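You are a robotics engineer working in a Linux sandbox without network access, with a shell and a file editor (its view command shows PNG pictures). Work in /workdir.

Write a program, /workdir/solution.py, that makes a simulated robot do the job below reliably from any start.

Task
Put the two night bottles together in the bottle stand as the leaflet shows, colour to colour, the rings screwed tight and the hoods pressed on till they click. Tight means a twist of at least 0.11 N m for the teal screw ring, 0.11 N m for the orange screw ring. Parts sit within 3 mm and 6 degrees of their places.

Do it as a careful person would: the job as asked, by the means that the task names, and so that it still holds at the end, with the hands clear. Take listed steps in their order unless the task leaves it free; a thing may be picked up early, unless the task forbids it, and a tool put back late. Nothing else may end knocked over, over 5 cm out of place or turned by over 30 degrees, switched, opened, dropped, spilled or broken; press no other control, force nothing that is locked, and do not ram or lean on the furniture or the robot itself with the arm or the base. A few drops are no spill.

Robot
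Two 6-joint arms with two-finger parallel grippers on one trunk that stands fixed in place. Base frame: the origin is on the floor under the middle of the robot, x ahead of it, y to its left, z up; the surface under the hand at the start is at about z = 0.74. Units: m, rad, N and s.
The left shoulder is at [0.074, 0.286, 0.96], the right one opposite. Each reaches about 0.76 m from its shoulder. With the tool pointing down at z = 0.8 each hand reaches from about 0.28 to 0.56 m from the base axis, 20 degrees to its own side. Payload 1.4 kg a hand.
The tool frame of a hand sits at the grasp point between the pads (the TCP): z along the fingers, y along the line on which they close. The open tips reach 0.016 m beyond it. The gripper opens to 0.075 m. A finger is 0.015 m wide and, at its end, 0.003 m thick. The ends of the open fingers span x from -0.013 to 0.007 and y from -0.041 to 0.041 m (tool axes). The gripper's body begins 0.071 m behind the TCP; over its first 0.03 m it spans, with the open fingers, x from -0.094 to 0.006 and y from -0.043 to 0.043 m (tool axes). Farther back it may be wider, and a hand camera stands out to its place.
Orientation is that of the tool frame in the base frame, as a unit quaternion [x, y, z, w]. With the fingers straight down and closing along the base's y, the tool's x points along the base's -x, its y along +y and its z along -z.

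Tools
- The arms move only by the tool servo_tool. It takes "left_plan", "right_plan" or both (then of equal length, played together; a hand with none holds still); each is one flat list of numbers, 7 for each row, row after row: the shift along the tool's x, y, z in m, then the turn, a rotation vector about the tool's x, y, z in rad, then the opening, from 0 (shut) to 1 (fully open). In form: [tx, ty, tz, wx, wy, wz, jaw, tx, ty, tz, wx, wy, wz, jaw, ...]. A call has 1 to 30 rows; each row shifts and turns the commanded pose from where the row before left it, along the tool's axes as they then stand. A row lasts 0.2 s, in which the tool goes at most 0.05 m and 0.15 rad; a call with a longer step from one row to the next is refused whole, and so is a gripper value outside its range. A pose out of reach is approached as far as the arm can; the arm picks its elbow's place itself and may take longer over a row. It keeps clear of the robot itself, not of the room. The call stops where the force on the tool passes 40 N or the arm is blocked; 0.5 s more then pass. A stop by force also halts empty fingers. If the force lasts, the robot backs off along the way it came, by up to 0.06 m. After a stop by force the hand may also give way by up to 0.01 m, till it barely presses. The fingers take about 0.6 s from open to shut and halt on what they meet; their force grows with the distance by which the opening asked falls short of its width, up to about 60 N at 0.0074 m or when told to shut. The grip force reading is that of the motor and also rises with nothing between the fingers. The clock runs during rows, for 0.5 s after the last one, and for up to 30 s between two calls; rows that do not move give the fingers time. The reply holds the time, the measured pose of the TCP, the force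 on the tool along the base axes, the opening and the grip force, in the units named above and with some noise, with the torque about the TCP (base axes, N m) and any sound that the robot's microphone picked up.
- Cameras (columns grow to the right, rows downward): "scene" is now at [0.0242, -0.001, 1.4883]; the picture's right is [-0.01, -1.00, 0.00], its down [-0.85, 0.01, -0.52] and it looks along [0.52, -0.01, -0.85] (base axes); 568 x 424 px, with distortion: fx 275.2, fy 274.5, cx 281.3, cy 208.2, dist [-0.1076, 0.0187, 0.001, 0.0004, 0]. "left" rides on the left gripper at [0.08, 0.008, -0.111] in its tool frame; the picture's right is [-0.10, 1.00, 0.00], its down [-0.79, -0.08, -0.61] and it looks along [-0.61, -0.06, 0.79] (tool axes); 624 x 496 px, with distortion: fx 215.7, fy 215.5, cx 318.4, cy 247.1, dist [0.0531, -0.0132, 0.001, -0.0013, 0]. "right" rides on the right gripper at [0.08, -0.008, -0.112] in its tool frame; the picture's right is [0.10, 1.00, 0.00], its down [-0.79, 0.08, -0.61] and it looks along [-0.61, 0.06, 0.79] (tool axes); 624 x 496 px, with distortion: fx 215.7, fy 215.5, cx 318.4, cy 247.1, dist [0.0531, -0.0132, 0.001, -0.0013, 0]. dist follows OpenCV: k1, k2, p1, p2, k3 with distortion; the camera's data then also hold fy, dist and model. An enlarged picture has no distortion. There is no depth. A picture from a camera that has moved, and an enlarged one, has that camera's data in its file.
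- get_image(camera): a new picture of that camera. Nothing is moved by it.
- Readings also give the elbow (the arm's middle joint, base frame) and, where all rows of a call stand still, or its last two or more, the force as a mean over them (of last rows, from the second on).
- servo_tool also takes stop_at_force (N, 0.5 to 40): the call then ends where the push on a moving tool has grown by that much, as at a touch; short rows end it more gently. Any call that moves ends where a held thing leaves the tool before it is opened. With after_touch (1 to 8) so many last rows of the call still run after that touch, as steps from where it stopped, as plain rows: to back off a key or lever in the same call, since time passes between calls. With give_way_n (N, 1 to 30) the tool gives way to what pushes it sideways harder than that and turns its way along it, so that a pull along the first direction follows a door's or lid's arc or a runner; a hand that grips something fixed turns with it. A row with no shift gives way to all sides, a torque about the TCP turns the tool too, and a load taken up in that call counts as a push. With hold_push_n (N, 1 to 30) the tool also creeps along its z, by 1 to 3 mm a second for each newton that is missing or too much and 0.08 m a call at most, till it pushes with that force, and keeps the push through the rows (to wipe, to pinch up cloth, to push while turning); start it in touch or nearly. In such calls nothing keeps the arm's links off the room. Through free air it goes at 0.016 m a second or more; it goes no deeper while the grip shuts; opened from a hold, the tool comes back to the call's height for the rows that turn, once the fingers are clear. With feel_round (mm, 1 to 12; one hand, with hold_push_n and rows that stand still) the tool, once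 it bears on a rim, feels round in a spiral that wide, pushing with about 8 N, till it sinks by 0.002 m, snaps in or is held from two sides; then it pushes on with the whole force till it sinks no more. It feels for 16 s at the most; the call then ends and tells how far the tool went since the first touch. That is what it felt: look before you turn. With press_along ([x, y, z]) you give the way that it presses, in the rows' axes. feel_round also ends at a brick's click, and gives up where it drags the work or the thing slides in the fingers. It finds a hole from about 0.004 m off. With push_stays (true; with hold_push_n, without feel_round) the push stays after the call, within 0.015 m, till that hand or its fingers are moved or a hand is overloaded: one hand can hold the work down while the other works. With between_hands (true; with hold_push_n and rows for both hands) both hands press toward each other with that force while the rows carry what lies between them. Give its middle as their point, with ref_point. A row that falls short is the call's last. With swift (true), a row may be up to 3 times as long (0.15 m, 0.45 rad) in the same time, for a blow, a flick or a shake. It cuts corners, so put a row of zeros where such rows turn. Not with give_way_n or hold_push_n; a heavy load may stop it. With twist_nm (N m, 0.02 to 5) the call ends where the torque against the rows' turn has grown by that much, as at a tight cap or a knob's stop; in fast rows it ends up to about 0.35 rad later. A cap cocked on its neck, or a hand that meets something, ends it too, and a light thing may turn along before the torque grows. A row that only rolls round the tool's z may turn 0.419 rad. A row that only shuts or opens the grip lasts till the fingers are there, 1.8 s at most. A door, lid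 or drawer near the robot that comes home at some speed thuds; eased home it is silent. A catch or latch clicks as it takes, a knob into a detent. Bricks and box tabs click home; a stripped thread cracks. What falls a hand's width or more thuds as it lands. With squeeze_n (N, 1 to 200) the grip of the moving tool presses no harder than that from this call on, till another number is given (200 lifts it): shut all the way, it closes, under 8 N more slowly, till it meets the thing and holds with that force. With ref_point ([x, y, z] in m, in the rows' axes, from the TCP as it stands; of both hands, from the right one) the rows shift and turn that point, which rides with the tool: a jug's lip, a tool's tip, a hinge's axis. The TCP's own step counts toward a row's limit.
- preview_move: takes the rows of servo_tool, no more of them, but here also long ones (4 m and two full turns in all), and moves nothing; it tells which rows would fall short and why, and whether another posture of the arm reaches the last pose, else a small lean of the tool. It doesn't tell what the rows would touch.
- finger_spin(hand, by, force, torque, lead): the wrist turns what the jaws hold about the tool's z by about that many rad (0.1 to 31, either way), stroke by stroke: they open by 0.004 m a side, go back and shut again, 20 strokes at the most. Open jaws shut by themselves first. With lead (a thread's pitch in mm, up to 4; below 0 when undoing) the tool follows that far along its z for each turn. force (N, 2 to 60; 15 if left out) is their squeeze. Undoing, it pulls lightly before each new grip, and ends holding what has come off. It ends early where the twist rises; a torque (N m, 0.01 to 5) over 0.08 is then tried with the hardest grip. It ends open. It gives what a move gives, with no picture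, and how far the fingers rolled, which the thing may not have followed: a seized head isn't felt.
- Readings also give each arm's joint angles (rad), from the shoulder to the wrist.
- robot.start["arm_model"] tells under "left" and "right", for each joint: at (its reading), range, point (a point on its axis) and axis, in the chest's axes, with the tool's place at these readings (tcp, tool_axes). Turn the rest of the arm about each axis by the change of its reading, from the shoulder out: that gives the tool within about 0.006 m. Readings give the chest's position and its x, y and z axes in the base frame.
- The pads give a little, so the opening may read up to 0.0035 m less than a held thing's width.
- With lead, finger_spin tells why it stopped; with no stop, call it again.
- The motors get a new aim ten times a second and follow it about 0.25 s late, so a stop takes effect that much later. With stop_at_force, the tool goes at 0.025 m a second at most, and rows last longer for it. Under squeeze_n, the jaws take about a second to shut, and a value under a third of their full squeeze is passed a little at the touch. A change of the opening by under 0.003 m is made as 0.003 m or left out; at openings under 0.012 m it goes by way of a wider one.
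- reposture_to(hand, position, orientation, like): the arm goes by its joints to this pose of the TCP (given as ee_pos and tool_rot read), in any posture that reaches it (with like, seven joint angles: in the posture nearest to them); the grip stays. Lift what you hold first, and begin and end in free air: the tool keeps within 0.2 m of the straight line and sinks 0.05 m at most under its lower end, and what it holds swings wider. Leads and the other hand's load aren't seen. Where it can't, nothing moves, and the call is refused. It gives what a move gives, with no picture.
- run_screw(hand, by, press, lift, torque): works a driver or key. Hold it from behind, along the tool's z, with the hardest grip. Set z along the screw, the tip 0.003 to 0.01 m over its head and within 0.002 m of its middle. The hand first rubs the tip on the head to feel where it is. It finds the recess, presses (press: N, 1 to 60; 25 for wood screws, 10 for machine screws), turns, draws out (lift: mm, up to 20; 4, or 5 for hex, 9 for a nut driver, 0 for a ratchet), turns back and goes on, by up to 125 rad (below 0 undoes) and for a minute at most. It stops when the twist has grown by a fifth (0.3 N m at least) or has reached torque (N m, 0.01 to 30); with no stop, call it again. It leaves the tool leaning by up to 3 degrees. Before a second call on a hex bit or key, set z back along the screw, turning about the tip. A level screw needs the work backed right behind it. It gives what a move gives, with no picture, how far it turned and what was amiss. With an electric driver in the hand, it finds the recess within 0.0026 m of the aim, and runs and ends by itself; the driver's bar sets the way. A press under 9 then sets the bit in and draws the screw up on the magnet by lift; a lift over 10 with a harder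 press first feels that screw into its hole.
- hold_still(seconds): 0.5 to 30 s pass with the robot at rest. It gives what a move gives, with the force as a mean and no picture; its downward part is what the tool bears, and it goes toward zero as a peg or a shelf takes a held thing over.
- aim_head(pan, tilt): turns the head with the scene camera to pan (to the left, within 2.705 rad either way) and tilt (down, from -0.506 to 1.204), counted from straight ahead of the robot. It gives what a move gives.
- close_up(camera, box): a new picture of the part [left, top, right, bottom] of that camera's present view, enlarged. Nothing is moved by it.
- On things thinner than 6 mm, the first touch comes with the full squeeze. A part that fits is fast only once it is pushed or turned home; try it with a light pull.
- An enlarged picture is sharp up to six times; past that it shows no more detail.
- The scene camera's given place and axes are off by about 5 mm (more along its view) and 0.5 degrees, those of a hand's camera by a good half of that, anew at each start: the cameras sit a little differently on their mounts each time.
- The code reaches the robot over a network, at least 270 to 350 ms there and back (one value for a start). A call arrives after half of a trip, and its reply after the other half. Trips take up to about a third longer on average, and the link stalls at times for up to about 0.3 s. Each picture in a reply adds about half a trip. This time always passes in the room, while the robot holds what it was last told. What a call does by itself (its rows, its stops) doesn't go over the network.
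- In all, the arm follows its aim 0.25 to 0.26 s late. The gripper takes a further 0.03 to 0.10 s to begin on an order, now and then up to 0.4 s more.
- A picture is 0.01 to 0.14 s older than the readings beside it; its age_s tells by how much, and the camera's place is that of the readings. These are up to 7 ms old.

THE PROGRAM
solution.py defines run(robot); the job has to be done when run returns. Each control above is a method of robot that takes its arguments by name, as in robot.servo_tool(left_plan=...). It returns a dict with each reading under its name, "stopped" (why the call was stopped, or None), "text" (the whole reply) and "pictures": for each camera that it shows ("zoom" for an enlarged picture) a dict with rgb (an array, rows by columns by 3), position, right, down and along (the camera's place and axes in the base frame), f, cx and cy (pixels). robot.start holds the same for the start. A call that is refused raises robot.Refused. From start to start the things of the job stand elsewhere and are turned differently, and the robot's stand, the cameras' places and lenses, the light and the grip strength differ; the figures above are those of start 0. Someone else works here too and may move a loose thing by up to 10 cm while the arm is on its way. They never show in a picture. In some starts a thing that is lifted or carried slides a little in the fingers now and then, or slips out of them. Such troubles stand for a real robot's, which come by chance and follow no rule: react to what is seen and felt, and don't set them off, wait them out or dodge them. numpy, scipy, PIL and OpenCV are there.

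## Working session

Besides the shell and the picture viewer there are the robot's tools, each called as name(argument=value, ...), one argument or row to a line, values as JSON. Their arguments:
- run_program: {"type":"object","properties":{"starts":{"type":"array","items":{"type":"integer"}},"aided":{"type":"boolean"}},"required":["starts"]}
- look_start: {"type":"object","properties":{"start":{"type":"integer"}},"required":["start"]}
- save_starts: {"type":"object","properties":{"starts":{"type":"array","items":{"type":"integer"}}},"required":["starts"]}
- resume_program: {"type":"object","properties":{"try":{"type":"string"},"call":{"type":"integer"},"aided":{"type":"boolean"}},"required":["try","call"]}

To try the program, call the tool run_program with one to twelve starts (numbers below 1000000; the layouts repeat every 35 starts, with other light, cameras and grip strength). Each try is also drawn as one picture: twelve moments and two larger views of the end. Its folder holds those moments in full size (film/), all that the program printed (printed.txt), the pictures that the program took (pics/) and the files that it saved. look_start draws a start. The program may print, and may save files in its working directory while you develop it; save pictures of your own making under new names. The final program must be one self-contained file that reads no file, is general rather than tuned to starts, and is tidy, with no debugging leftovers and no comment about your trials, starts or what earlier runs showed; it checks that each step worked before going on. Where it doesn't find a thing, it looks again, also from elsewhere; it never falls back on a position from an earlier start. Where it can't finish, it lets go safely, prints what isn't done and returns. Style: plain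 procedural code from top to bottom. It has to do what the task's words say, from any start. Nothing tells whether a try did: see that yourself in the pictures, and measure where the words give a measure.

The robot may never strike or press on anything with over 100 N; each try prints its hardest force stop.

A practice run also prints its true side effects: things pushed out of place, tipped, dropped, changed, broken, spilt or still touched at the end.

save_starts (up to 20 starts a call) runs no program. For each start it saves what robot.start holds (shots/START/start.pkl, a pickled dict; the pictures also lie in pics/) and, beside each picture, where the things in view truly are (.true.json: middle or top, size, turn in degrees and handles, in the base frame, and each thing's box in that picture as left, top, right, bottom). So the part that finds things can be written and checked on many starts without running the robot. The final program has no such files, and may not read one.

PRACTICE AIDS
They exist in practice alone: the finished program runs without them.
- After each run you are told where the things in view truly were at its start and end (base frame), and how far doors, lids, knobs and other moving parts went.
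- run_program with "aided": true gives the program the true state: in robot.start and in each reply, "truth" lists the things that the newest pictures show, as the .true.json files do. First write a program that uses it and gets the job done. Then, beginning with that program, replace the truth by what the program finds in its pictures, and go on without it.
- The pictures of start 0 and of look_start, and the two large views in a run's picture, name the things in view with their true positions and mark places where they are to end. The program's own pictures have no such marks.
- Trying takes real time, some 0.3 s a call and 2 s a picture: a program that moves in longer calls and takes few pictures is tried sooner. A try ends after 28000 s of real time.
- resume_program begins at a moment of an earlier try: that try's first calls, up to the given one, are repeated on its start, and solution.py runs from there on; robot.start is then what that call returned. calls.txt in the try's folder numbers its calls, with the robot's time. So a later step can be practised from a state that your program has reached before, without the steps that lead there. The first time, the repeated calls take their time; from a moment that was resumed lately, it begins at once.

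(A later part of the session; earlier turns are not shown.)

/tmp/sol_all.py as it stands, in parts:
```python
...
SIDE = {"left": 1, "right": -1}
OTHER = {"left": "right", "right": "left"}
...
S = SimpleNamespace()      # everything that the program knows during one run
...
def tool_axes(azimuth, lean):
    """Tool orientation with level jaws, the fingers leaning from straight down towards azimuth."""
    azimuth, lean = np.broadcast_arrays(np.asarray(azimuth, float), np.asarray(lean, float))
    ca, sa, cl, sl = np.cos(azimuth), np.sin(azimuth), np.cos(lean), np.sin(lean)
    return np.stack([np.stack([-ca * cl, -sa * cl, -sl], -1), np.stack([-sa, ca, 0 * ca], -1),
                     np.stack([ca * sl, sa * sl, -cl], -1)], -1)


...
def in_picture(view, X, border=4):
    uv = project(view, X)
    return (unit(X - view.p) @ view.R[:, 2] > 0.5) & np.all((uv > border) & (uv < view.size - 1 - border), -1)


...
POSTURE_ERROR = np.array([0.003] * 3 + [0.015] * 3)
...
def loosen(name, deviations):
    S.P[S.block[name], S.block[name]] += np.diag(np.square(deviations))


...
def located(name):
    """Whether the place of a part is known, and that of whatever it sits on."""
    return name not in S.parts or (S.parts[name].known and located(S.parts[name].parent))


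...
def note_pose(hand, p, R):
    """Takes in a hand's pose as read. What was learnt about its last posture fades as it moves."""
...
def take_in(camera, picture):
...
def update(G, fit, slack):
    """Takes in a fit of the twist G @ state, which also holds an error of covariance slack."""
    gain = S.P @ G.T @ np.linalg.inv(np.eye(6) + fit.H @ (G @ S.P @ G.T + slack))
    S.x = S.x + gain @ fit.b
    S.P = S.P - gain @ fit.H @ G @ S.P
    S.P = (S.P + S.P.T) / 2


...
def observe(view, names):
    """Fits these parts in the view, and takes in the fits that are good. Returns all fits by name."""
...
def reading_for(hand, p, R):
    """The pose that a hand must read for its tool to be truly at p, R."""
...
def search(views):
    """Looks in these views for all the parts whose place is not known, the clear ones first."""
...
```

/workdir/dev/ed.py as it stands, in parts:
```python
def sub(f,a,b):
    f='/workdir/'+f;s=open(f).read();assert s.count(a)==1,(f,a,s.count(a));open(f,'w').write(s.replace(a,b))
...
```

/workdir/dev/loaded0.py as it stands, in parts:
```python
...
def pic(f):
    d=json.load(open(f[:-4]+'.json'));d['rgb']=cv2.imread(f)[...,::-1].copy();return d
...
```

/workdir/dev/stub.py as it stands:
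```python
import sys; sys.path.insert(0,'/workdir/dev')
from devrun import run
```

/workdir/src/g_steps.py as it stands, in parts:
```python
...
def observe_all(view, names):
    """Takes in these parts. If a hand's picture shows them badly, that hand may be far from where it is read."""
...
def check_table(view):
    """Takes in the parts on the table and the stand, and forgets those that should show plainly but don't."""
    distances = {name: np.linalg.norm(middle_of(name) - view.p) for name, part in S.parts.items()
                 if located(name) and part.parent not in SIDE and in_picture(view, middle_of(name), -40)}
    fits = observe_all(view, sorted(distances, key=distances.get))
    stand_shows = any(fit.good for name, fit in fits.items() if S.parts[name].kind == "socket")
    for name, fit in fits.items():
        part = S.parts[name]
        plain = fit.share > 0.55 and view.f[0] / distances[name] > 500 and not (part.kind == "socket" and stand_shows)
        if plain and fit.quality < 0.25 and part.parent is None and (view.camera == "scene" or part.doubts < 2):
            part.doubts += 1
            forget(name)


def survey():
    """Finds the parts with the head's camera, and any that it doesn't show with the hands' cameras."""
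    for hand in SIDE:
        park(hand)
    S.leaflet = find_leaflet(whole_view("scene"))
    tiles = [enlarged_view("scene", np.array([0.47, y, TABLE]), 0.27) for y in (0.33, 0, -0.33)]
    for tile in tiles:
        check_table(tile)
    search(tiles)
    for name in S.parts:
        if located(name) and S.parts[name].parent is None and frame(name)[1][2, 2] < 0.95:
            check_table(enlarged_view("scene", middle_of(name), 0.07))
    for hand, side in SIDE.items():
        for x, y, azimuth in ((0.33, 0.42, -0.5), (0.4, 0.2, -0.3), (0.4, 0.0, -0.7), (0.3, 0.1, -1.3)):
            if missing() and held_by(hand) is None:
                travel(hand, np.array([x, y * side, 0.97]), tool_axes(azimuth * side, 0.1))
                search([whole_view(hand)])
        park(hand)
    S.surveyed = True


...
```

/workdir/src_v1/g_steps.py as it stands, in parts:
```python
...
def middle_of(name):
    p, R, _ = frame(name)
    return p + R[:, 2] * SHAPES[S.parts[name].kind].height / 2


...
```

```bash
cd /workdir; python - <<'EOF'
import sys;sys.path.insert(0,'dev')
from ed import *
sub('src/g_steps.py','((0.33, 0.42, -0.5), (0.4, 0.2, -0.3), (0.4, 0.0, -0.7), (0.3, 0.1, -1.3))','((0.33, 0.42, -0.5), (0.4, 0.2, -0.3), (0.37, 0.03, -0.7), (0.3, 0.1, -1.3))')
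sub('src/g_steps.py','tool_axes(azimuth * side, 0.1)','tool_axes(azimuth * side, 0.2)')
EOF
cat > dev/order1.py <<'EOF'
from loaded0 import *
from multiprocessing import Pool
def trial(v,names,rule):
    before,trials=(S.x,S.P),[]
    for number in range(min(len(names),3)+1):
        S.x,S.P=before[0].copy(),before[1].copy()
        if number: loosen(v.camera+' posture',4*POSTURE_ERROR)
        k=max(number-1,0);f=observe(v,names[k:]+names[:k]);Q=[x.quality for x in f.values()] or [1]
        trials.append((np.mean(Q)-0.08*bool(number),np.mean(Q),sum(q<0.3 for q in Q),number))
        if trials[-1][0]>0.55 and (not rule or min(Q)>0.3): break
    S.x,S.P=before
    return max(trials)[1:]+(len(trials),)
def one(d):
    calls=re.findall(r'^#(\d+) (get_image|close_up) (.*)$',open(d+'/texts.txt').read(),re.M)
    pics=[f for f in sorted(glob.glob(d+'/pics/*.png'),key=lambda f:int(f.split('/')[-1].split('_')[0])) if '/000_' not in f]
    states=sorted(int(f.split('_')[-1][:-4]) for f in glob.glob(d+'/state_*.pkl'))
    L=open(d+'/log.txt').read();out=[]
    for c,f in zip(calls,pics):
        n=int(c[0]);cam=f.split('_')[-1][:-4]
        if cam not in SIDE or not re.search(r'^#%d  check %s'%(n,cam),L,re.M): continue
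        a=max(s for s in states if s<n)
        if a<20: continue
        S.__dict__.update(pickle.load(open(f'{d}/state_{a}.pkl','rb')))
        for m in re.finditer(r'^#(\d+) (seat|put_down) (\w+ \w+)',L,re.M):
            if a<=int(m[1])<n: S.parts[m[3]].known=False
        note_pose(OTHER[cam],*reading_for(OTHER[cam],np.array([.25,-.5*SIDE[cam],1.]),tool_axes(0,0)))
        v=take_in(cam,pic(f))
        D={k:np.linalg.norm(middle_of(k)-v.p) for k,pt in S.parts.items() if located(k) and pt.parent not in SIDE and in_picture(v,middle_of(k),-40)}
        A=sorted(D,key=D.get);B=sorted(D,key=lambda k:(S.parts[k].seated and S.parts[k].kind in('tube','teat'),D[k]))
        a_=trial(v,A,0);out.append((d[-12:],n,a_,trial(v,B,0) if A!=B else a_,trial(v,B,1)))
    return out
if __name__=='__main__':
    with Pool(2) as p: R=sum(p.map(one,sorted(glob.glob('/workdir/runs/034_*'))+sorted(glob.glob('/workdir/runs/032_*'))[:4],1),[])
    pickle.dump(R,open('order1.pkl','wb'))
    M=np.array([r[2:] for r in R]);print(len(R));print(M.mean(0));print((M[:,:,0]<0.55).sum(0),(M[:,:,1]>0).sum(0))
    for r in R:
        q=[x[0] for x in r[2:]]
        if max(q)-min(q)>0.08: print(r[0],r[1],np.round(r[2:],2).tolist())
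EOF
cd dev; time timeout 570 python order1.py
```

```text
496
[[0.6953 0.2177 0.1008 1.2177]
 [0.6974 0.1996 0.0504 1.1452]
 [0.6976 0.1996 0.0585 1.5161]]
[23 19 19] [80 78 78]
034_start115 367 [[0.63, 0.0, 0.0, 1.0], [0.54, 0.0, 2.0, 4.0], [0.54, 0.0, 2.0, 4.0]]
034_start121 650 [[0.46, 3.0, 0.0, 4.0], [0.58, 1.0, 0.0, 1.0], [0.58, 1.0, 0.0, 4.0]]
034_start123 617 [[0.36, 4.0, 0.0, 4.0], [0.51, 2.0, 0.0, 4.0], [0.51, 2.0, 0.0, 4.0]]
034_start127 465 [[0.57, 2.0, 2.0, 4.0], [0.68, 0.0, 0.0, 1.0], [0.68, 0.0, 0.0, 1.0]]
034_start127 640 [[0.52, 1.0, 2.0, 4.0], [0.62, 1.0, 0.0, 1.0], [0.62, 1.0, 0.0, 4.0]]
/032_start10 327 [[0.57, 0.0, 0.0, 1.0], [0.57, 0.0, 0.0, 1.0], [0.66, 0.0, 3.0, 4.0]]
real	6m59.984s
user	13m51.500s
sys	0m0.920s
```

```bash
cd /workdir; python - <<'EOF'
import sys;sys.path.insert(0,'dev')
from ed import *
sub('src/g_steps.py','''    fits = observe_all(view, sorted(distances, key=distances.get))
''','''    faint = [name for name, part in S.parts.items() if part.seated and part.kind in ("tube", "teat")]
    fits = observe_all(view, sorted(distances, key=lambda name: (name in faint, distances[name])))
''')
EOF
echo '{"125": ["034_start125", 430]}' > dev/resume.json; sed -n 428,432p runs/034_start125/calls.txt; cp dev/stub.py solution.py
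```

```text
428 861.0 s servo_tool
429 863.0 s servo_tool
430 864.4 s servo_tool
431 871.2 s servo_tool
432 872.4 s servo_tool
```

resume_program(
  try="034_start125",
  call=430,
  aided=true,
)

```text
start 125: the program ran to its end; ended at 1347 s after 216 calls; force stops 0; side effects: none; picture: runs/035_start125/film.png
truly, at the start (base frame, m): bottle stand middle [0.364, 0.185, 0.758], turned -180.0 degrees; teal wide bottle middle [0.598, 0.268, 0.79], turned -65.0 degrees; vent tube middle [0.403, 0.077, 0.779], turned -64.0 degrees; wide teat middle [0.381, 0.411, 0.759], turned 87.0 degrees; orange wide bottle middle [0.473, -0.049, 0.79], turned -111.0 degrees; vent tube middle [0.402, 0.285, 0.779], turned 109.0 degrees; wide teat middle [0.309, -0.017, 0.759], turned -39.0 degrees; teal screw ring middle [0.64, 0.49, 0.748], turned -101.0 degrees; teal bottle hood middle [0.482, 0.305, 0.767], turned -78.0 degrees; orange screw ring middle [0.603, -0.08, 0.748], turned 111.0 degrees; orange bottle hood middle [0.568, -0.236, 0.767], turned 26.0 degrees; tube holder middle [0.57, 0.15, 0.777], turned -90.0 degrees
truly, at the end (base frame, m): bottle stand middle [0.364, 0.186, 0.758], turned -180.0 degrees; teal wide bottle middle [0.42, 0.18, 0.802], turned -100.0 degrees; vent tube middle [0.42, 0.18, 0.825], turned -69.0 degrees; wide teat middle [0.31, 0.18, 0.873], turned 15.0 degrees; orange wide bottle middle [0.309, 0.18, 0.802], turned -156.0 degrees; vent tube middle [0.31, 0.18, 0.825], turned 60.0 degrees; teal screw ring middle [0.42, 0.18, 0.852], turned 113.0 degrees; teal bottle hood middle [0.42, 0.18, 0.874], turned -97.0 degrees; orange screw ring middle [0.309, 0.18, 0.852], turned 76.0 degrees; orange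 bottle hood middle [0.309, 0.18, 0.874], turned 105.0 degrees
#646 Both bottles are put together.
```

```bash
cd /workdir; sed -n 1,14p runs/035_start125/log.txt | cut -c1-200; cp -r src src_v5; cat solution.py
```

```text
#430 CHECKPOINT next orange ring t 864.4 cpu 1
#432  travel right [250.0, -500.0, 1000.0] miss [0.7, 1.1, -2.6] F [3.0, -2.4, 1.5] T [0.01, -0.06, -0.01] o 0.0502/11.4
#436  check scene tsle:0.78/0 thoo:0.63/1 osle:0.84/2 missing ['teal socket', 'orange socket']
#436  check scene tsle:0.80/1 thoo:0.60/1 osle:0.78/1 ohoo:0.81/1 missing ['teal socket', 'orange socket']
#436  check scene ohoo:0.82/1 missing ['teal socket', 'orange socket']
#436   found orange socket [303.6, 178.7, 758.0] tilt 0 
#436   found teal socket [414.1, 179.4, 758.0] tilt 0 
#436  search scene missing []
#436 seat orange ring cost 0.9
#438  travel right [303.2, 174.0, 932.1] miss [-0.7, 4.6, 2.2] F [-3.6, -6.1, -1.1] T [-0.07, -0.04, 0.0] o 0.0502/11.9
#439  check right trin:0.63/5 obot:0.81/2 tbot:0.82/1 osoc:0.72/1 tsoc:0.76/0 osle:0.68/0 thoo:0.71/3 otea:0.78/2 ttea:0.57/0 otub:0.58/3 missing []
#440  travel left [246.5, 492.9, 940.0] miss [2.2, -0.1, 0.7] F [1.6, 3.0, 0.4] T [0.0, 0.09, 0.04] o 0.075/0.1
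#441  check left obot:0.75/0 thoo:0.68/3 osoc:0.76/2 trin:0.62/1 tbot:0.86/0 tsoc:0.90/0 osle:0.74/1 tsle:0.72/0 otea:0.70/0 ttea:0.84/0 missing []
#441  watch True
import sys; sys.path.insert(0,'/workdir/dev')
from devrun import run
```

run_program(
  starts=[128,129,130,132,133,134,135,136,137,138,139,147],
  aided=true,
)

```text
start 128: the program ran to its end; ended at 1452 s after 700 calls; force stops 0; side effects: none; picture: runs/036_start128/film.png
truly, at the start (base frame, m): bottle stand middle [0.454, 0.05, 0.758], turned -90.0 degrees; teal wide bottle middle [0.301, 0.3, 0.79], turned -26.0 degrees; vent tube middle [0.55, 0.126, 0.779], turned -102.0 degrees; wide teat middle [0.356, 0.027, 0.759], turned -36.0 degrees; orange wide bottle middle [0.466, -0.109, 0.79], turned 3.0 degrees; vent tube middle [0.446, 0.261, 0.779], turned 160.0 degrees; wide teat middle [0.488, -0.193, 0.759], turned 84.0 degrees; teal screw ring middle [0.521, 0.377, 0.748], turned 10.0 degrees; teal bottle hood middle [0.529, 0.262, 0.767], turned 166.0 degrees; orange screw ring middle [0.346, -0.142, 0.748], turned -103.0 degrees; orange bottle hood middle [0.352, -0.318, 0.767], turned 21.0 degrees; tube holder middle [0.571, 0.04, 0.777], turned -88.0 degrees
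truly, at the end (base frame, m): bottle stand middle [0.455, 0.05, 0.758], turned -90.0 degrees; teal wide bottle middle [0.461, 0.108, 0.802], turned 28.0 degrees; vent tube middle [0.461, -0.005, 0.825], turned -139.0 degrees; orange wide bottle middle [0.462, -0.005, 0.802], turned 12.0 degrees; vent tube middle [0.461, 0.109, 0.825], turned 138.0 degrees; wide teat middle [0.462, -0.005, 0.873], turned 95.0 degrees; teal screw ring middle [0.461, 0.108, 0.852], turned -125.0 degrees; teal bottle hood middle [0.461, 0.108, 0.874], turned 146.0 degrees; orange screw ring middle [0.462, -0.005, 0.852], turned 165.0 degrees; orange bottle hood middle [0.462, -0.005, 0.874], turned 61.0 degrees
#700 Both bottles are put together.

start 129: the program ran to its end; ended at 1491 s after 725 calls; force stops 0; side effects: none; picture: runs/036_start129/film.png
truly, at the start (base frame, m): bottle stand middle [0.454, -0.05, 0.758], turned -90.0 degrees; teal wide bottle middle [0.361, 0.262, 0.79], turned 50.0 degrees; vent tube middle [0.618, -0.249, 0.779], turned 83.0 degrees; wide teat middle [0.363, 0.083, 0.759], turned 85.0 degrees; orange wide bottle middle [0.491, -0.208, 0.79], turned -73.0 degrees; vent tube middle [0.337, -0.317, 0.779], turned -26.0 degrees; wide teat middle [0.316, -0.07, 0.759], turned -6.0 degrees; teal screw ring middle [0.513, 0.283, 0.748], turned 137.0 degrees; teal bottle hood middle [0.611, 0.242, 0.767], turned -64.0 degrees; orange screw ring middle [0.305, -0.271, 0.748], turned -162.0 degrees; orange bottle hood middle [0.491, -0.32, 0.767], turned 57.0 degrees; tube holder middle [0.57, -0.05, 0.777], turned -90.0 degrees
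truly, at the end (base frame, m): bottle stand middle [0.454, -0.05, 0.758], turned -90.0 degrees; teal wide bottle middle [0.471, 0.028, 0.804], turned 132.0 degrees; vent tube middle [0.447, 0.317, 0.754], turned 134.0 degrees; wide teat middle [0.528, 0.313, 0.757], turned 37.0 degrees; orange wide bottle middle [0.459, -0.105, 0.802], turned -68.0 degrees; vent tube middle [0.459, -0.106, 0.825], turned 26.0 degrees; wide teat middle [0.458, -0.106, 0.873], turned 67.0 degrees; teal screw ring middle [0.53, 0.313, 0.748], turned 13.0 degrees; teal bottle hood middle [0.611, 0.242, 0.767], turned -64.0 degrees; orange screw ring middle [0.459, -0.105, 0.852], turned -177.0 degrees; orange bottle hood middle [0.491, -0.32, 0.767], turned 57.0 degrees
#368 the left hand stopped in row 7 (left hand): the held thing left the tool; the commanded pose is now the measured one
#384 the teal ring does not show in the left hand
#473 no longer in the same place: teal ring
#565 the teal ring is not where it should be
#592 the teal ring is not where it should be
#619 the teal ring is not where it should be
#646 the teal ring is not where it should be
#673 the teal ring is not where it should be
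#694 no longer in the same place: teal ring
#722 the teal ring is not where it should be
#725 Not done: teal ring, teal hood, orange hood

start 130: the program ran to its end; ended at 1616 s after 755 calls; force stops 0; side effects: none; picture: runs/036_start130/film.png
truly, at the start (base frame, m): bottle stand middle [0.335, 0.131, 0.758], turned 59.0 degrees; teal wide bottle middle [0.51, 0.267, 0.79], turned -15.0 degrees; vent tube middle [0.596, 0.352, 0.779], turned 173.0 degrees; wide teat middle [0.35, 0.345, 0.759], turned -79.0 degrees; orange wide bottle middle [0.263, -0.114, 0.79], turned -20.0 degrees; vent tube middle [0.38, -0.03, 0.779], turned 175.0 degrees; wide teat middle [0.452, -0.102, 0.759], turned -139.0 degrees; teal screw ring middle [0.422, 0.465, 0.748], turned -55.0 degrees; teal bottle hood middle [0.598, 0.462, 0.767], turned 169.0 degrees; orange screw ring middle [0.456, -0.23, 0.748], turned 173.0 degrees; orange bottle hood middle [0.653, -0.136, 0.767], turned 6.0 degrees; tube holder middle [0.57, 0.1, 0.777], turned -90.0 degrees
truly, at the end (base frame, m): bottle stand middle [0.335, 0.131, 0.758], turned 59.0 degrees; teal wide bottle middle [0.301, 0.086, 0.802], turned -170.0 degrees; vent tube middle [0.361, 0.183, 0.825], turned -66.0 degrees; wide teat middle [0.36, 0.183, 0.873], turned -126.0 degrees; orange wide bottle middle [0.361, 0.182, 0.802], turned 30.0 degrees; vent tube middle [0.301, 0.086, 0.825], turned 160.0 degrees; teal screw ring middle [0.301, 0.086, 0.852], turned 126.0 degrees; teal bottle hood middle [0.301, 0.086, 0.874], turned 85.0 degrees; orange screw ring middle [0.361, 0.182, 0.852], turned 115.0 degrees; orange bottle hood middle [0.361, 0.182, 0.874], turned 75.0 degrees
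#167 the orange tube is not where it should be
#755 Both bottles are put together.

start 132: the program ran to its end; ended at 1413 s after 669 calls; force stops 0; side effects: none; picture: runs/036_start132/film.png
truly, at the start (base frame, m): bottle stand middle [0.366, -0.088, 0.758], turned -179.0 degrees; teal wide bottle middle [0.577, 0.12, 0.79], turned -149.0 degrees; vent tube middle [0.431, 0.191, 0.779], turned -177.0 degrees; wide teat middle [0.459, 0.067, 0.759], turned -149.0 degrees; orange wide bottle middle [0.404, -0.224, 0.79], turned -134.0 degrees; vent tube middle [0.518, -0.029, 0.779], turned 105.0 degrees; wide teat middle [0.614, -0.109, 0.759], turned 23.0 degrees; teal screw ring middle [0.449, 0.275, 0.748], turned -72.0 degrees; teal bottle hood middle [0.584, 0.31, 0.767], turned 116.0 degrees; orange screw ring middle [0.608, -0.25, 0.748], turned -107.0 degrees; orange bottle hood middle [0.477, -0.318, 0.767], turned -159.0 degrees; tube holder middle [0.526, -0.102, 0.777], turned -97.0 degrees
truly, at the end (base frame, m): bottle stand middle [0.367, -0.087, 0.758], turned -179.0 degrees; teal wide bottle middle [0.422, -0.093, 0.802], turned -179.0 degrees; vent tube middle [0.309, -0.093, 0.825], turned 4.0 degrees; wide teat middle [0.309, -0.092, 0.873], turned 169.0 degrees; orange wide bottle middle [0.31, -0.093, 0.802], turned -122.0 degrees; vent tube middle [0.422, -0.093, 0.825], turned 48.0 degrees; teal screw ring middle [0.422, -0.093, 0.852], turned 128.0 degrees; teal bottle hood middle [0.422, -0.093, 0.874], turned 66.0 degrees; orange screw ring middle [0.31, -0.093, 0.852], turned -173.0 degrees; orange bottle hood middle [0.31, -0.093, 0.874], turned -120.0 degrees
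#13 no longer in the same place: teal bottle
#669 Both bottles are put together.

start 133: the program ran to its end; ended at 1596 s after 774 calls; force stops 0; side effects: none; picture: runs/036_start133/film.png
truly, at the start (base frame, m): bottle stand middle [0.31, 0.098, 0.758], turned 31.0 degrees; teal wide bottle middle [0.532, 0.212, 0.79], turned -144.0 degrees; vent tube middle [0.546, 0.127, 0.779], turned -40.0 degrees; wide teat middle [0.415, -0.099, 0.759], turned -65.0 degrees; orange wide bottle middle [0.399, -0.322, 0.79], turned -108.0 degrees; vent tube middle [0.38, -0.182, 0.754], turned 15.0 degrees; wide teat middle [0.57, -0.272, 0.759], turned -116.0 degrees; teal screw ring middle [0.422, 0.316, 0.748], turned -54.0 degrees; teal bottle hood middle [0.561, 0.34, 0.767], turned 50.0 degrees; orange screw ring middle [0.372, -0.232, 0.748], turned -111.0 degrees; orange bottle hood middle [0.532, -0.113, 0.767], turned -80.0 degrees
truly, at the end (base frame, m): bottle stand middle [0.31, 0.098, 0.758], turned 31.0 degrees; teal wide bottle middle [0.261, 0.075, 0.802], turned -91.0 degrees; vent tube middle [0.356, 0.132, 0.825], turned -87.0 degrees; wide teat middle [0.262, 0.075, 0.873], turned -56.0 degrees; orange wide bottle middle [0.356, 0.132, 0.802], turned -65.0 degrees; teal screw ring middle [0.261, 0.075, 0.852], turned 149.0 degrees; teal bottle hood middle [0.261, 0.075, 0.874], turned -111.0 degrees; orange screw ring middle [0.356, 0.132, 0.852], turned -173.0 degrees; orange bottle hood middle [0.356, 0.132, 0.874], turned -41.0 degrees
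#561 the left arm is too short
#629 the orange hood sits askew
#774 Both bottles are put together.

start 134: the program ran to its end; ended at 1365 s after 655 calls; force stops 0; side effects: none; picture: runs/036_start134/film.png
truly, at the start (base frame, m): bottle stand middle [0.416, 0.028, 0.758], turned 7.0 degrees; teal wide bottle middle [0.471, 0.397, 0.79], turned 165.0 degrees; vent tube middle [0.472, 0.271, 0.779], turned 20.0 degrees; wide teat middle [0.28, 0.227, 0.759], turned -162.0 degrees; orange wide bottle middle [0.623, -0.308, 0.79], turned -18.0 degrees; vent tube middle [0.493, -0.122, 0.779], turned 110.0 degrees; wide teat middle [0.422, -0.137, 0.759], turned 160.0 degrees; teal screw ring middle [0.492, 0.181, 0.748], turned -64.0 degrees; teal bottle hood middle [0.356, 0.14, 0.767], turned -85.0 degrees; orange screw ring middle [0.367, -0.235, 0.748], turned 2.0 degrees; orange bottle hood middle [0.534, -0.228, 0.767], turned -108.0 degrees; tube holder middle [0.57, 0.05, 0.777], turned -90.0 degrees; leaflet middle [0.729, 0.043, 0.873], turned -87.0 degrees
truly, at the end (base frame, m): bottle stand middle [0.417, 0.029, 0.758], turned 7.0 degrees; teal wide bottle middle [0.362, 0.027, 0.802], turned 97.0 degrees; vent tube middle [0.473, 0.042, 0.825], turned -26.0 degrees; wide teat middle [0.472, 0.042, 0.873], turned -139.0 degrees; orange wide bottle middle [0.473, 0.042, 0.802], turned 7.0 degrees; vent tube middle [0.362, 0.027, 0.825], turned 122.0 degrees; teal screw ring middle [0.362, 0.027, 0.852], turned 148.0 degrees; teal bottle hood middle [0.362, 0.027, 0.874], turned -54.0 degrees; orange screw ring middle [0.473, 0.042, 0.852], turned -73.0 degrees; orange bottle hood middle [0.473, 0.042, 0.874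], turned -73.0 degrees
#655 Both bottles are put together.

start 135: the program ran to its end; ended at 1685 s after 791 calls; force stops 0; side effects: none; picture: runs/036_start135/film.png
truly, at the start (base frame, m): bottle stand middle [0.504, 0.0, 0.758], turned -90.0 degrees; teal wide bottle middle [0.61, 0.116, 0.79], turned 162.0 degrees; vent tube middle [0.392, 0.135, 0.779], turned -124.0 degrees; wide teat middle [0.404, -0.079, 0.759], turned -159.0 degrees; orange wide bottle middle [0.516, -0.176, 0.79], turned 129.0 degrees; vent tube middle [0.355, -0.201, 0.779], turned 149.0 degrees; wide teat middle [0.624, -0.202, 0.759], turned 30.0 degrees; teal screw ring middle [0.326, 0.174, 0.748], turned 139.0 degrees; teal bottle hood middle [0.58, 0.276, 0.767], turned -75.0 degrees; orange screw ring middle [0.374, -0.254, 0.748], turned -154.0 degrees; orange bottle hood middle [0.568, -0.315, 0.767], turned 66.0 degrees
truly, at the end (base frame, m): bottle stand middle [0.505, 0.001, 0.758], turned -90.0 degrees; teal wide bottle middle [0.512, 0.058, 0.802], turned 124.0 degrees; vent tube middle [0.512, 0.058, 0.825], turned -149.0 degrees; orange wide bottle middle [0.512, -0.054, 0.802], turned -126.0 degrees; vent tube middle [0.512, -0.055, 0.825], turned 120.0 degrees; wide teat middle [0.512, -0.055, 0.873], turned 42.0 degrees; teal screw ring middle [0.512, 0.058, 0.852], turned 51.0 degrees; teal bottle hood middle [0.512, 0.058, 0.874], turned -105.0 degrees; orange screw ring middle [0.512, -0.054, 0.852], turned 119.0 degrees; orange bottle hood middle [0.512, -0.054, 0.874], turned 95.0 degrees
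#85 the right hand does not get through
#100 the right arm is too short
#791 Both bottles are put together.

start 136: the program ran to its end; ended at 1668 s after 760 calls; force stops 0; side effects: none; picture: runs/036_start136/film.png
truly, at the start (base frame, m): bottle stand middle [0.454, 0.1, 0.758], turned -90.0 degrees; teal wide bottle middle [0.588, 0.229, 0.79], turned 117.0 degrees; vent tube middle [0.347, -0.016, 0.779], turned 121.0 degrees; wide teat middle [0.446, 0.421, 0.759], turned -28.0 degrees; orange wide bottle middle [0.619, -0.039, 0.79], turned 84.0 degrees; vent tube middle [0.491, -0.083, 0.779], turned 68.0 degrees; wide teat middle [0.353, -0.108, 0.759], turned 164.0 degrees; teal screw ring middle [0.542, 0.325, 0.748], turned -145.0 degrees; teal bottle hood middle [0.266, 0.292, 0.767], turned -144.0 degrees; orange screw ring middle [0.375, -0.193, 0.748], turned 1.0 degrees; orange bottle hood middle [0.551, -0.175, 0.767], turned 21.0 degrees; tube holder middle [0.57, 0.1, 0.777], turned -90.0 degrees
truly, at the end (base frame, m): bottle stand middle [0.454, 0.1, 0.758], turned -90.0 degrees; teal wide bottle middle [0.459, 0.156, 0.802], turned 10.0 degrees; vent tube middle [0.46, 0.156, 0.825], turned 127.0 degrees; orange wide bottle middle [0.46, 0.045, 0.802], turned 63.0 degrees; vent tube middle [0.46, 0.045, 0.825], turned 55.0 degrees; wide teat middle [0.459, 0.046, 0.873], turned 15.0 degrees; teal screw ring middle [0.459, 0.156, 0.852], turned 83.0 degrees; teal bottle hood middle [0.459, 0.156, 0.874], turned 166.0 degrees; orange screw ring middle [0.46, 0.045, 0.852], turned -89.0 degrees; orange bottle hood middle [0.46, 0.045, 0.874], turned 41.0 degrees
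#33 no longer in the same place: teal tube
#46 no longer in the same place: orange tube
#149 no longer in the same place: orange ring
#760 Both bottles are put together.

start 137: the program ran to its end; ended at 1359 s after 631 calls; force stops 0; side effects: none; picture: runs/036_start137/film.png
truly, at the start (base frame, m): bottle stand middle [0.454, 0.15, 0.758], turned -90.0 degrees; teal wide bottle middle [0.567, 0.359, 0.79], turned -176.0 degrees; vent tube middle [0.419, 0.447, 0.779], turned 166.0 degrees; wide teat middle [0.43, 0.297, 0.759], turned -174.0 degrees; orange wide bottle middle [0.325, 0.035, 0.79], turned -40.0 degrees; vent tube middle [0.362, 0.162, 0.779], turned -18.0 degrees; wide teat middle [0.528, -0.035, 0.759], turned 41.0 degrees; teal screw ring middle [0.353, 0.327, 0.748], turned -169.0 degrees; teal bottle hood middle [0.542, 0.486, 0.767], turned 84.0 degrees; orange screw ring middle [0.48, -0.256, 0.748], turned 54.0 degrees; orange bottle hood middle [0.322, -0.12, 0.767], turned 138.0 degrees; tube holder middle [0.57, 0.15, 0.777], turned -90.0 degrees
truly, at the end (base frame, m): bottle stand middle [0.454, 0.15, 0.758], turned -90.0 degrees; teal wide bottle middle [0.46, 0.205, 0.802], turned 146.0 degrees; vent tube middle [0.461, 0.093, 0.825], turned 106.0 degrees; orange wide bottle middle [0.46, 0.093, 0.802], turned -134.0 degrees; vent tube middle [0.46, 0.204, 0.825], turned -30.0 degrees; wide teat middle [0.461, 0.093, 0.873], turned 34.0 degrees; teal screw ring middle [0.46, 0.205, 0.852], turned -5.0 degrees; teal bottle hood middle [0.46, 0.205, 0.874], turned 54.0 degrees; orange screw ring middle [0.46, 0.093, 0.852], turned -19.0 degrees; orange bottle hood middle [0.46, 0.093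, 0.874], turned 168.0 degrees
#631 Both bottles are put together.

start 138: the program ran to its end; ended at 1619 s after 759 calls; force stops 0; side effects: none; picture: runs/036_start138/film.png
truly, at the start (base frame, m): bottle stand middle [0.419, 0.052, 0.758], turned 0.0 degrees; teal wide bottle middle [0.59, 0.068, 0.79], turned 18.0 degrees; vent tube middle [0.375, 0.164, 0.779], turned 128.0 degrees; wide teat middle [0.634, 0.216, 0.759], turned 82.0 degrees; orange wide bottle middle [0.505, -0.17, 0.79], turned 124.0 degrees; vent tube middle [0.538, -0.36, 0.779], turned 94.0 degrees; wide teat middle [0.445, -0.267, 0.759], turned 106.0 degrees; teal screw ring middle [0.576, 0.342, 0.748], turned 172.0 degrees; teal bottle hood middle [0.5, 0.192, 0.767], turned -102.0 degrees; orange screw ring middle [0.463, -0.345, 0.748], turned 158.0 degrees; orange bottle hood middle [0.307, -0.204, 0.767], turned 37.0 degrees; tube holder middle [0.57, -0.05, 0.777], turned -90.0 degrees
truly, at the end (base frame, m): bottle stand middle [0.419, 0.052, 0.758], turned 0.0 degrees; teal wide bottle middle [0.363, 0.058, 0.802], turned -15.0 degrees; vent tube middle [0.474, 0.058, 0.825], turned 83.0 degrees; wide teat middle [0.473, 0.059, 0.873], turned 34.0 degrees; orange wide bottle middle [0.474, 0.058, 0.802], turned 116.0 degrees; vent tube middle [0.363, 0.059, 0.825], turned 139.0 degrees; teal screw ring middle [0.363, 0.058, 0.852], turned 28.0 degrees; teal bottle hood middle [0.363, 0.058, 0.874], turned -129.0 degrees; orange screw ring middle [0.474, 0.059, 0.852], turned 81.0 degrees; orange bottle hood middle [0.474, 0.059, 0.874], turned 85.0 degrees
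#178 the orange tube is not where it should be
#759 Both bottles are put together.

start 139: the program ran to its end; ended at 1518 s after 706 calls; force stops 0; side effects: none; picture: runs/036_start139/film.png
truly, at the start (base frame, m): bottle stand middle [0.432, 0.064, 0.758], turned -87.0 degrees; teal wide bottle middle [0.642, 0.41, 0.79], turned 125.0 degrees; vent tube middle [0.515, 0.037, 0.754], turned 176.0 degrees; wide teat middle [0.381, 0.355, 0.759], turned -137.0 degrees; orange wide bottle middle [0.519, -0.118, 0.79], turned -107.0 degrees; vent tube middle [0.371, 0.217, 0.779], turned 92.0 degrees; wide teat middle [0.312, 0.021, 0.759], turned -163.0 degrees; teal screw ring middle [0.447, 0.251, 0.748], turned 17.0 degrees; teal bottle hood middle [0.539, 0.235, 0.767], turned 145.0 degrees; orange screw ring middle [0.489, -0.29, 0.748], turned -107.0 degrees; orange bottle hood middle [0.718, -0.167, 0.767], turned 14.0 degrees; tube holder middle [0.565, 0.09, 0.777], turned -60.0 degrees
truly, at the end (base frame, m): bottle stand middle [0.433, 0.064, 0.758], turned -87.0 degrees; teal wide bottle middle [0.436, 0.121, 0.802], turned 71.0 degrees; vent tube middle [0.442, 0.008, 0.825], turned -69.0 degrees; orange wide bottle middle [0.442, 0.009, 0.802], turned -104.0 degrees; vent tube middle [0.435, 0.12, 0.825], turned 64.0 degrees; wide teat middle [0.443, 0.008, 0.873], turned -155.0 degrees; teal screw ring middle [0.436, 0.121, 0.852], turned -94.0 degrees; teal bottle hood middle [0.436, 0.121, 0.874], turned 125.0 degrees; orange screw ring middle [0.442, 0.009, 0.852], turned -179.0 degrees; orange bottle hood middle [0.442, 0.009, 0.874], turned 24.0 degrees
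#63 no longer in the same place: orange bottle
#706 Both bottles are put together.

start 147: the program ran to its end; ended at 1474 s after 707 calls; force stops 0; side effects: none; picture: runs/036_start147/film.png
truly, at the start (base frame, m): bottle stand middle [0.415, 0.144, 0.758], turned -104.0 degrees; teal wide bottle middle [0.476, 0.39, 0.79], turned 1.0 degrees; vent tube middle [0.636, 0.17, 0.759], turned -87.0 degrees; wide teat middle [0.589, 0.321, 0.759], turned 22.0 degrees; orange wide bottle middle [0.428, -0.203, 0.79], turned 10.0 degrees; vent tube middle [0.603, 0.057, 0.779], turned 68.0 degrees; wide teat middle [0.475, -0.03, 0.759], turned 105.0 degrees; teal screw ring middle [0.344, 0.364, 0.748], turned 102.0 degrees; teal bottle hood middle [0.495, 0.478, 0.767], turned 42.0 degrees; orange screw ring middle [0.614, -0.059, 0.748], turned 124.0 degrees; orange bottle hood middle [0.39, -0.11, 0.767], turned -38.0 degrees
truly, at the end (base frame, m): bottle stand middle [0.415, 0.145, 0.758], turned -104.0 degrees; teal wide bottle middle [0.434, 0.198, 0.802], turned -32.0 degrees; vent tube middle [0.406, 0.09, 0.825], turned -125.0 degrees; orange wide bottle middle [0.406, 0.09, 0.802], turned 29.0 degrees; vent tube middle [0.433, 0.199, 0.825], turned 75.0 degrees; wide teat middle [0.405, 0.089, 0.873], turned 86.0 degrees; teal screw ring middle [0.434, 0.198, 0.852], turned -18.0 degrees; teal bottle hood middle [0.434, 0.198, 0.874], turned 42.0 degrees; orange screw ring middle [0.406, 0.09, 0.852], turned 43.0 degrees; orange bottle hood middle [0.406, 0.09, 0.874], turned -7.0 degrees
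#176 the orange tube slipped out of the left hand
#707 Both bottles are put together.
```

```bash
cd /workdir; cp dev/solution_033.py solution.py; awk -F'[# ]' '$2>=340 && $2<=412' runs/036_start129/log.txt | cut -c1-280
```

```text
#342   appr 0 True miss [-0.0, 0.0, 0.3] rot 0.4 F [-0.1, 0.2, 2.0] T [0.01, 0.06, -0.05] o 0.072/0.0
#343  look True teal ring trin:0.77/0 x  [0.2, 0.0] true [513, 283, 748] t0 est-true [-1.0, -2.4, 0.7]
#345   appr 22.0 True miss [-1.4, -0.9, -0.6] rot 0.4 F [-3.0, 0.2, 1.6] T [-0.02, 0.05, 0.0] o 0.072/0.1
#346  look True teal ring trin:0.77/0 x  [0.2, 0.2] true [513, 283, 748] t0 est-true [-1.0, -2.2, 0.6]
#349   appr 8.0 True miss [0.9, -0.3, 0.5] rot 0.4 F [-4.1, 0.1, 1.1] T [-0.03, 0.04, 0.02] o 0.072/0.0
#350  look True teal ring trin:0.79/0 x  [0.2, 0.2] true [513, 283, 748] t0 est-true [-1.0, -2.2, 0.6]
#353   appr 0 True miss [-0.8, 0.1, 0.1] rot 0.1 F [-0.9, 0.0, 2.3] T [-0.03, 0.05, 0.03] o 0.072/0.1
#354   jaws 0 F [-1.6, -0.1, 2.5] T [0.01, 0.0, 0.09] o 0.0488/16.2
#355   rise F [1.4, 0.1, -2.0] T [-0.04, -0.03, 0.05] o 0.0488/15.8
#355 seat teal ring cost 0.7
#356  travel left [456.5, 8.3, 932.8] miss [-0.3, 0.1, 2.8] F [6.1, -4.5, 0.9] T [0.02, 0.05, -0.07] o 0.0488/15.7
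#357  check left tbot:0.83/0 tsoc:0.62/2 obot:0.84/0 osoc:0.67/0 thoo:0.55/0 orin:0.70/0 ohoo:0.77/0 osle:0.26/0! tsle:0.40/0! ttea:0.69/2 otea:0.74/0 otub:0.55/0 missing []
#358  travel right [327.1, -216.5, 940.0] miss [-0.6, 3.0, 0.3] F [2.7, -0.9, 1.2] T [-0.03, 0.09, -0.07] o 0.0747/0.0
#359  check right obot:0.66/0 osoc:0.74/0 tbot:0.92/0 tsoc:0.79/0 otea:0.78/4 ttea:0.74/0 ttub:0.88/1 missing []
#359  watch True
#361  look True teal ring tsoc:0.91/6 tbot:0.67/4 ttub:0.99/0 ttea:0.76/2 trin:0.75/0 | tbot:0.76/0 ttub:0.91/0 ttea:0.67/0 trin:0.70/0 x [6.4, -0.1, 24.3] [-0.2, 0.1] true [459, 7, 914] t1 est-true [-1.9, 1.7, -0.5]
#365   appr 49.0 True miss [0.1, 0.4, 0.7] rot 0.2 F [0.3, -0.2, -1.2] T [-0.03, 0.05, -0.06] o 0.0488/15.9
#368   TEXT stopped in row 7 (left hand): the held thing left the tool; the commanded pose is now the measured one
#368 PRINT the left hand stopped in row 7 (left hand): the held thing left the tool; the commanded pose is now the measured one
#368   unload from [457.8, 8.5, 895.8] F [-0.1, 0.2, 0.1] T [-0.01, 0.02, -0.02] o 0.0285/0.0
#368   unloaded [457.8, 8.5, 895.8] F [-0.1, 0.2, 0.1] T [-0.01, 0.02, -0.02] o 0.0285/0.0
#371 CHECKPOINT next teal ring t 735.5 cpu 53
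#372  travel right [250.0, -500.0, 1000.0] miss [0.0, 2.6, -1.5] F [-3.0, 2.3, -2.0] T [0.0, -0.03, 0.05] o 0.0747/0.2
#374  travel left [250.0, 500.0, 1000.0] miss [-0.4, -1.4, -1.2] F [2.0, 1.9, 0.6] T [0.04, -0.02, 0.05] o 0.0095/16.4
#378  check scene tbot:0.40/0 tsoc:0.63/0 thoo:0.63/1 ttea:0.27/0! missing []
#378  check scene tbot:0.36/1 obot:0.71/0 orin:0.83/0 tsoc:0.67/0 osoc:0.71/0 ohoo:0.75/2 thoo:0.63/1 osle:0.31/0! ttea:0.24/0! otea:0.66/0 ttub:0.18/0! otub:0.77/0 missing []
#378  check scene tbot:0.39/1 obot:0.78/0 orin:0.76/0 tsoc:0.68/0 osoc:0.72/0 ohoo:0.71/0 osle:0.49/0 ttea:0.20/0! otea:0.66/0 otub:0.77/0 missing []
#378  search scene missing []
#378 seat teal ring cost 0.7
#379  travel left [456.6, 8.0, 933.1] miss [3.2, -0.8, 1.7] F [6.3, -4.5, 1.5] T [0.0, 0.06, -0.02] o 0.0095/16.6
#380  check left tsoc:0.52/0 obot:0.81/1 osoc:0.63/0 thoo:0.52/0 orin:0.74/1 ohoo:0.72/0 ttea:0.28/0! ttub:0.40/0! otea:0.79/0 otub:0.48/1 tbot:0.30/0! missing []
#381  travel right [324.0, -216.5, 940.0] miss [2.7, 4.1, 1.4] F [2.3, -0.5, 1.0] T [-0.01, 0.12, -0.06] o 0.0747/0.0
#382  check right obot:0.71/0 osoc:0.71/0 tbot:0.37/4 tsoc:0.78/1 otea:0.77/2 ttea:0.24/0! missing []
#382  watch True
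#384  look False teal ring tsoc:0.13/4! tbot:0.10/2! ttub:0.45/5! ttea:0.36/4 trin:0.07/1! | tbot:0.09/0! ttub:0.11/0! ttea:0.13/0! trin:0.09/0! x [6.4, -0.1, 24.3] [-0.2, 0.1] true [457, 7, 895] t24 est-true [-2.6, 2.0, 19.3]
#384 PRINT the teal ring does not show in the left hand
#384   unload from [452.6, 10.0, 930.9] F [3.4, -2.8, 0.2] T [0.04, 0.07, -0.04] o 0.0092/15.9
#384   unloaded [452.6, 10.0, 930.9] F [3.4, -2.8, 0.2] T [0.04, 0.07, -0.04] o 0.0092/15.9
#387 CHECKPOINT next teal ring t 772.7 cpu 58
#388  travel right [250.0, -500.0, 1000.0] miss [1.7, 2.3, -3.2] F [-1.8, 1.2, -0.9] T [0.03, -0.09, 0.02] o 0.0747/0.1
#389  travel left [250.0, 500.0, 1000.0] miss [-0.1, -0.9, 0.5] F [-2.2, -2.8, -2.3] T [-0.01, 0.03, 0.03] o 0.0092/15.3
#393  check scene tbot:0.38/1 tsoc:0.66/0 thoo:0.63/0 ttea:0.24/0! ttub:0.03/0! missing []
#393  check scene tbot:0.34/1! obot:0.73/0 orin:0.82/0 tsoc:0.70/0 osoc:0.72/0 ohoo:0.75/2 thoo:0.64/0 osle:0.31/0! ttea:0.27/0! otea:0.74/0 ttub:0.14/0! otub:0.79/0 missing []
#393  check scene tbot:0.38/0 obot:0.71/0 orin:0.82/0 tsoc:0.67/0 osoc:0.71/0 ohoo:0.76/1 osle:0.43/0! ttea:0.26/0! otea:0.74/0 ttub:0.06/0! otub:0.74/1 missing []
#393  search scene missing []
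#393 put_down teal ring
#394  travel left [417.7, 320.0, 883.0] miss [1.2, -0.7, -0.9] F [0.6, 0.0, 1.4] T [0.07, 0.07, -0.03] o 0.0092/14.8
#395  check left thoo:0.68/2 tbot:0.30/5! tsoc:0.70/0 osle:0.48/8 tsle:0.35/2! missing []
#396  look False teal ring trin:0.08/0! x [6.4, -0.1, 24.3] [-0.2, 0.1] true [419, 320, 848] t20 est-true [1.1, -0.3, 16.7]
#400   appr 12.0 False miss [-4.4, -0.6, -65.1] rot 1.3 F [-2.1, -0.2, 18.6] T [0.05, 0.26, -0.04] o 0.0092/14.6
#401   appr 1.0 False miss [-6.0, -0.3, -74.5] rot 1.5 F [-3.4, -0.8, 22.8] T [0.03, 0.28, 0.03] o 0.0095/17.0
#401   unload from [423.8, 320.3, 840.6] F [-3.4, -0.8, 22.8] T [0.03, 0.28, 0.03] o 0.0095/17.0
#403   unloaded [425.9, 320.4, 845.5] F [0.8, 0.1, 3.4] T [-0.02, -0.12, -0.01] o 0.0103/21.8
#404   jaws 63.3 F [1.3, 0.0, 1.1] T [-0.02, -0.02, -0.02] o 0.0635/0.0
#405   rise F [0.7, -0.1, -2.6] T [-0.01, -0.04, 0.01] o 0.0635/0.1
#405 CHECKPOINT next teal ring t 814.9 cpu 64
#406  travel left [250.0, 500.0, 1000.0] miss [-0.5, -0.8, 0.7] F [-0.6, -0.2, -2.1] T [0.03, -0.01, 0.05] o 0.0635/0.1
#410  check scene tbot:0.38/0 tsoc:0.66/0 thoo:0.62/0 ttea:0.29/0! ttub:0.08/0! missing ['teal ring']
#410  check scene tbot:0.38/0 obot:0.72/0 orin:0.82/0 tsoc:0.71/0 osoc:0.73/0 ohoo:0.77/1 thoo:0.60/0 osle:0.23/0! ttea:0.27/0! otea:0.72/0 ttub:0.07/0! otub:0.80/0 missing ['teal ring']
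#410  check scene tbot:0.38/0 obot:0.72/0 orin:0.81/0 tsoc:0.67/0 osoc:0.71/0 ohoo:0.79/1 osle:0.41/0! ttea:0.27/0! otea:0.69/0 ttub:0.09/0! otub:0.74/0 missing ['teal ring']
#410  search scene missing ['teal ring']
#411  travel left [330.0, 420.0, 970.0] miss [-0.5, -0.2, -0.5] F [3.6, 1.6, 1.4] T [0.03, 0.07, 0.02] o 0.0635/0.1
#412  search left missing ['teal ring']
```

View /workdir/runs/036_start129/film.png

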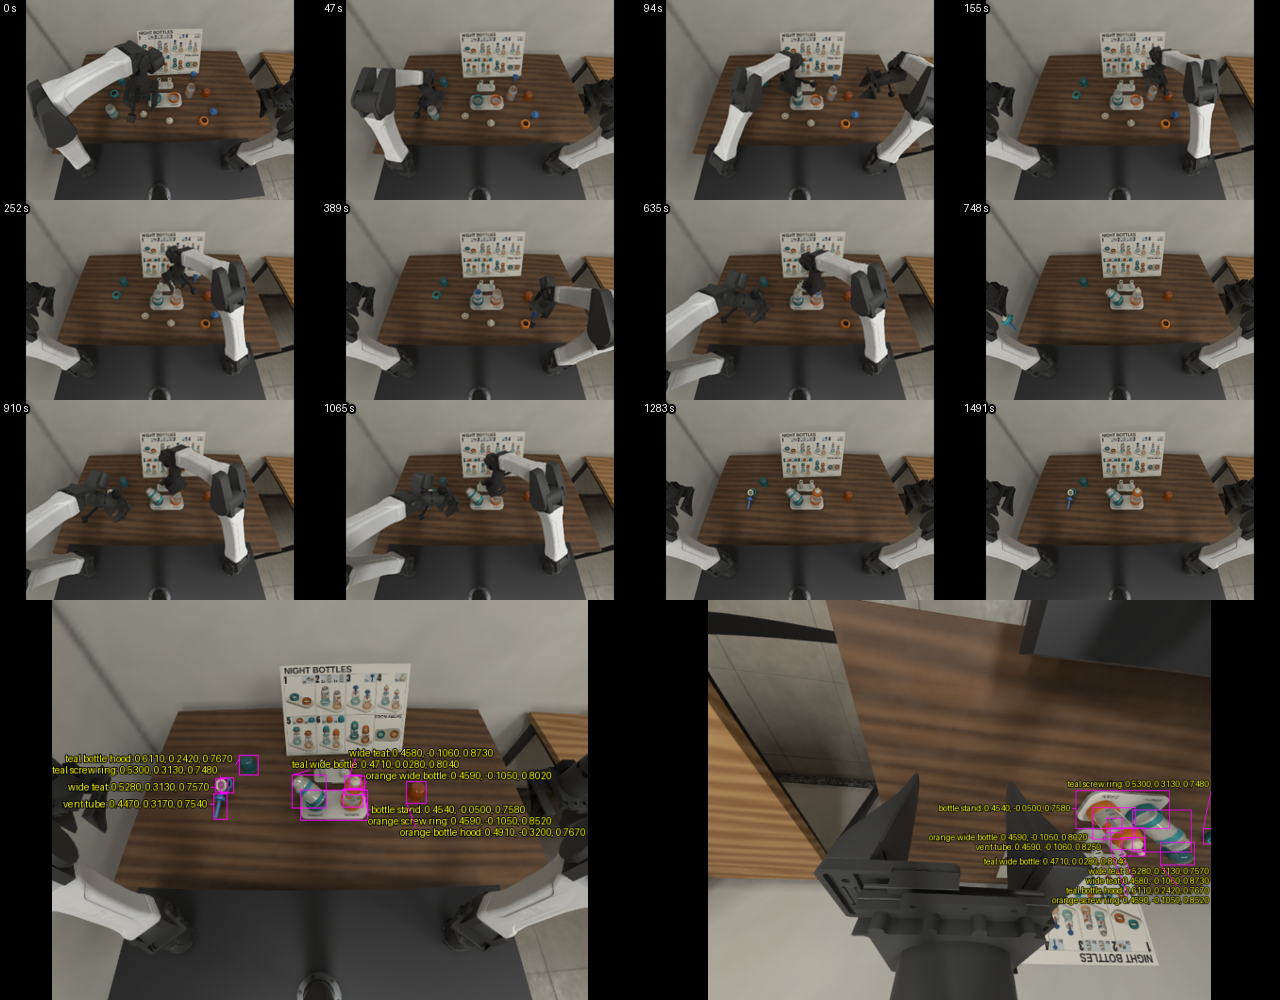

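```bash
cd /workdir; for f in runs/*/log.txt; do grep -HnE "left the tool|slipped out" $f | grep -v "TEXT.*xx" | cut -c6-170; done | awk '!s[$0]++' | head -90
```

```text
022_start6/log.txt:153:#223   TEXT stopped in row 4 (right hand): the held thing left the tool; the commanded pose is now the measured one
024_start1/log.txt:282:#408   TEXT stopped in row 1 (left hand): the held thing left the tool; the commanded pose is now the measured one
024_start1/log.txt:304:#440   TEXT stopped in row 2 (left hand): the held thing left the tool; the commanded pose is now the measured one
024_start1/log.txt:318:#459   TEXT stopped in row 3 (left hand): the held thing left the tool; the commanded pose is now the measured one
024_start1/log.txt:387:#565   TEXT stopped in row 1 (left hand): the held thing left the tool; the commanded pose is now the measured one
024_start1/log.txt:433:#638   TEXT stopped in row 3 (left hand): the held thing left the tool; the commanded pose is now the measured one
024_start4/log.txt:184:#277   TEXT stopped in row 1 (left hand): the held thing left the tool; the commanded pose is now the measured one
027_start17/log.txt:323:#457   TEXT stopped in row 3 (right hand): the held thing left the tool; the commanded pose is now the measured one
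027_start17/log.txt:324:#457 PRINT the right hand stopped in row 3 (right hand): the held thing left the tool; the commanded pose is now the measured one
027_start3/log.txt:325:#470   TEXT stopped in row 4 (right hand): the held thing left the tool; the commanded pose is now the measured one
027_start3/log.txt:326:#470 PRINT the right hand stopped in row 4 (right hand): the held thing left the tool; the commanded pose is now the measured one
027_start3/log.txt:347:#499   TEXT stopped in row 3 (right hand): the held thing left the tool; the commanded pose is now the measured one
027_start3/log.txt:348:#499 PRINT the right hand stopped in row 3 (right hand): the held thing left the tool; the commanded pose is now the measured one
027_start5/log.txt:223:#316   TEXT heard: thud stopped in row 6 (left hand): the held thing left the tool; the commanded pose is now the measured one
027_start5/log.txt:224:#316 PRINT the left hand stopped in row 6 (left hand): the held thing left the tool; the commanded pose is now the measured one
034_start126/log.txt:116:#150   TEXT heard: thud stopped in row 16 (left hand): the held thing left the tool; the commanded pose is now the measured one
034_start126/log.txt:117:#150 PRINT the teal tube slipped out of the left hand
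036_start129/log.txt:252:#368   TEXT stopped in row 7 (left hand): the held thing left the tool; the commanded pose is now the measured one
036_start129/log.txt:253:#368 PRINT the left hand stopped in row 7 (left hand): the held thing left the tool; the commanded pose is now the measured one
036_start147/log.txt:136:#176   TEXT stopped in row 9 (left hand): the held thing left the tool; the commanded pose is now the measured one
036_start147/log.txt:137:#176 PRINT the orange tube slipped out of the left hand
```

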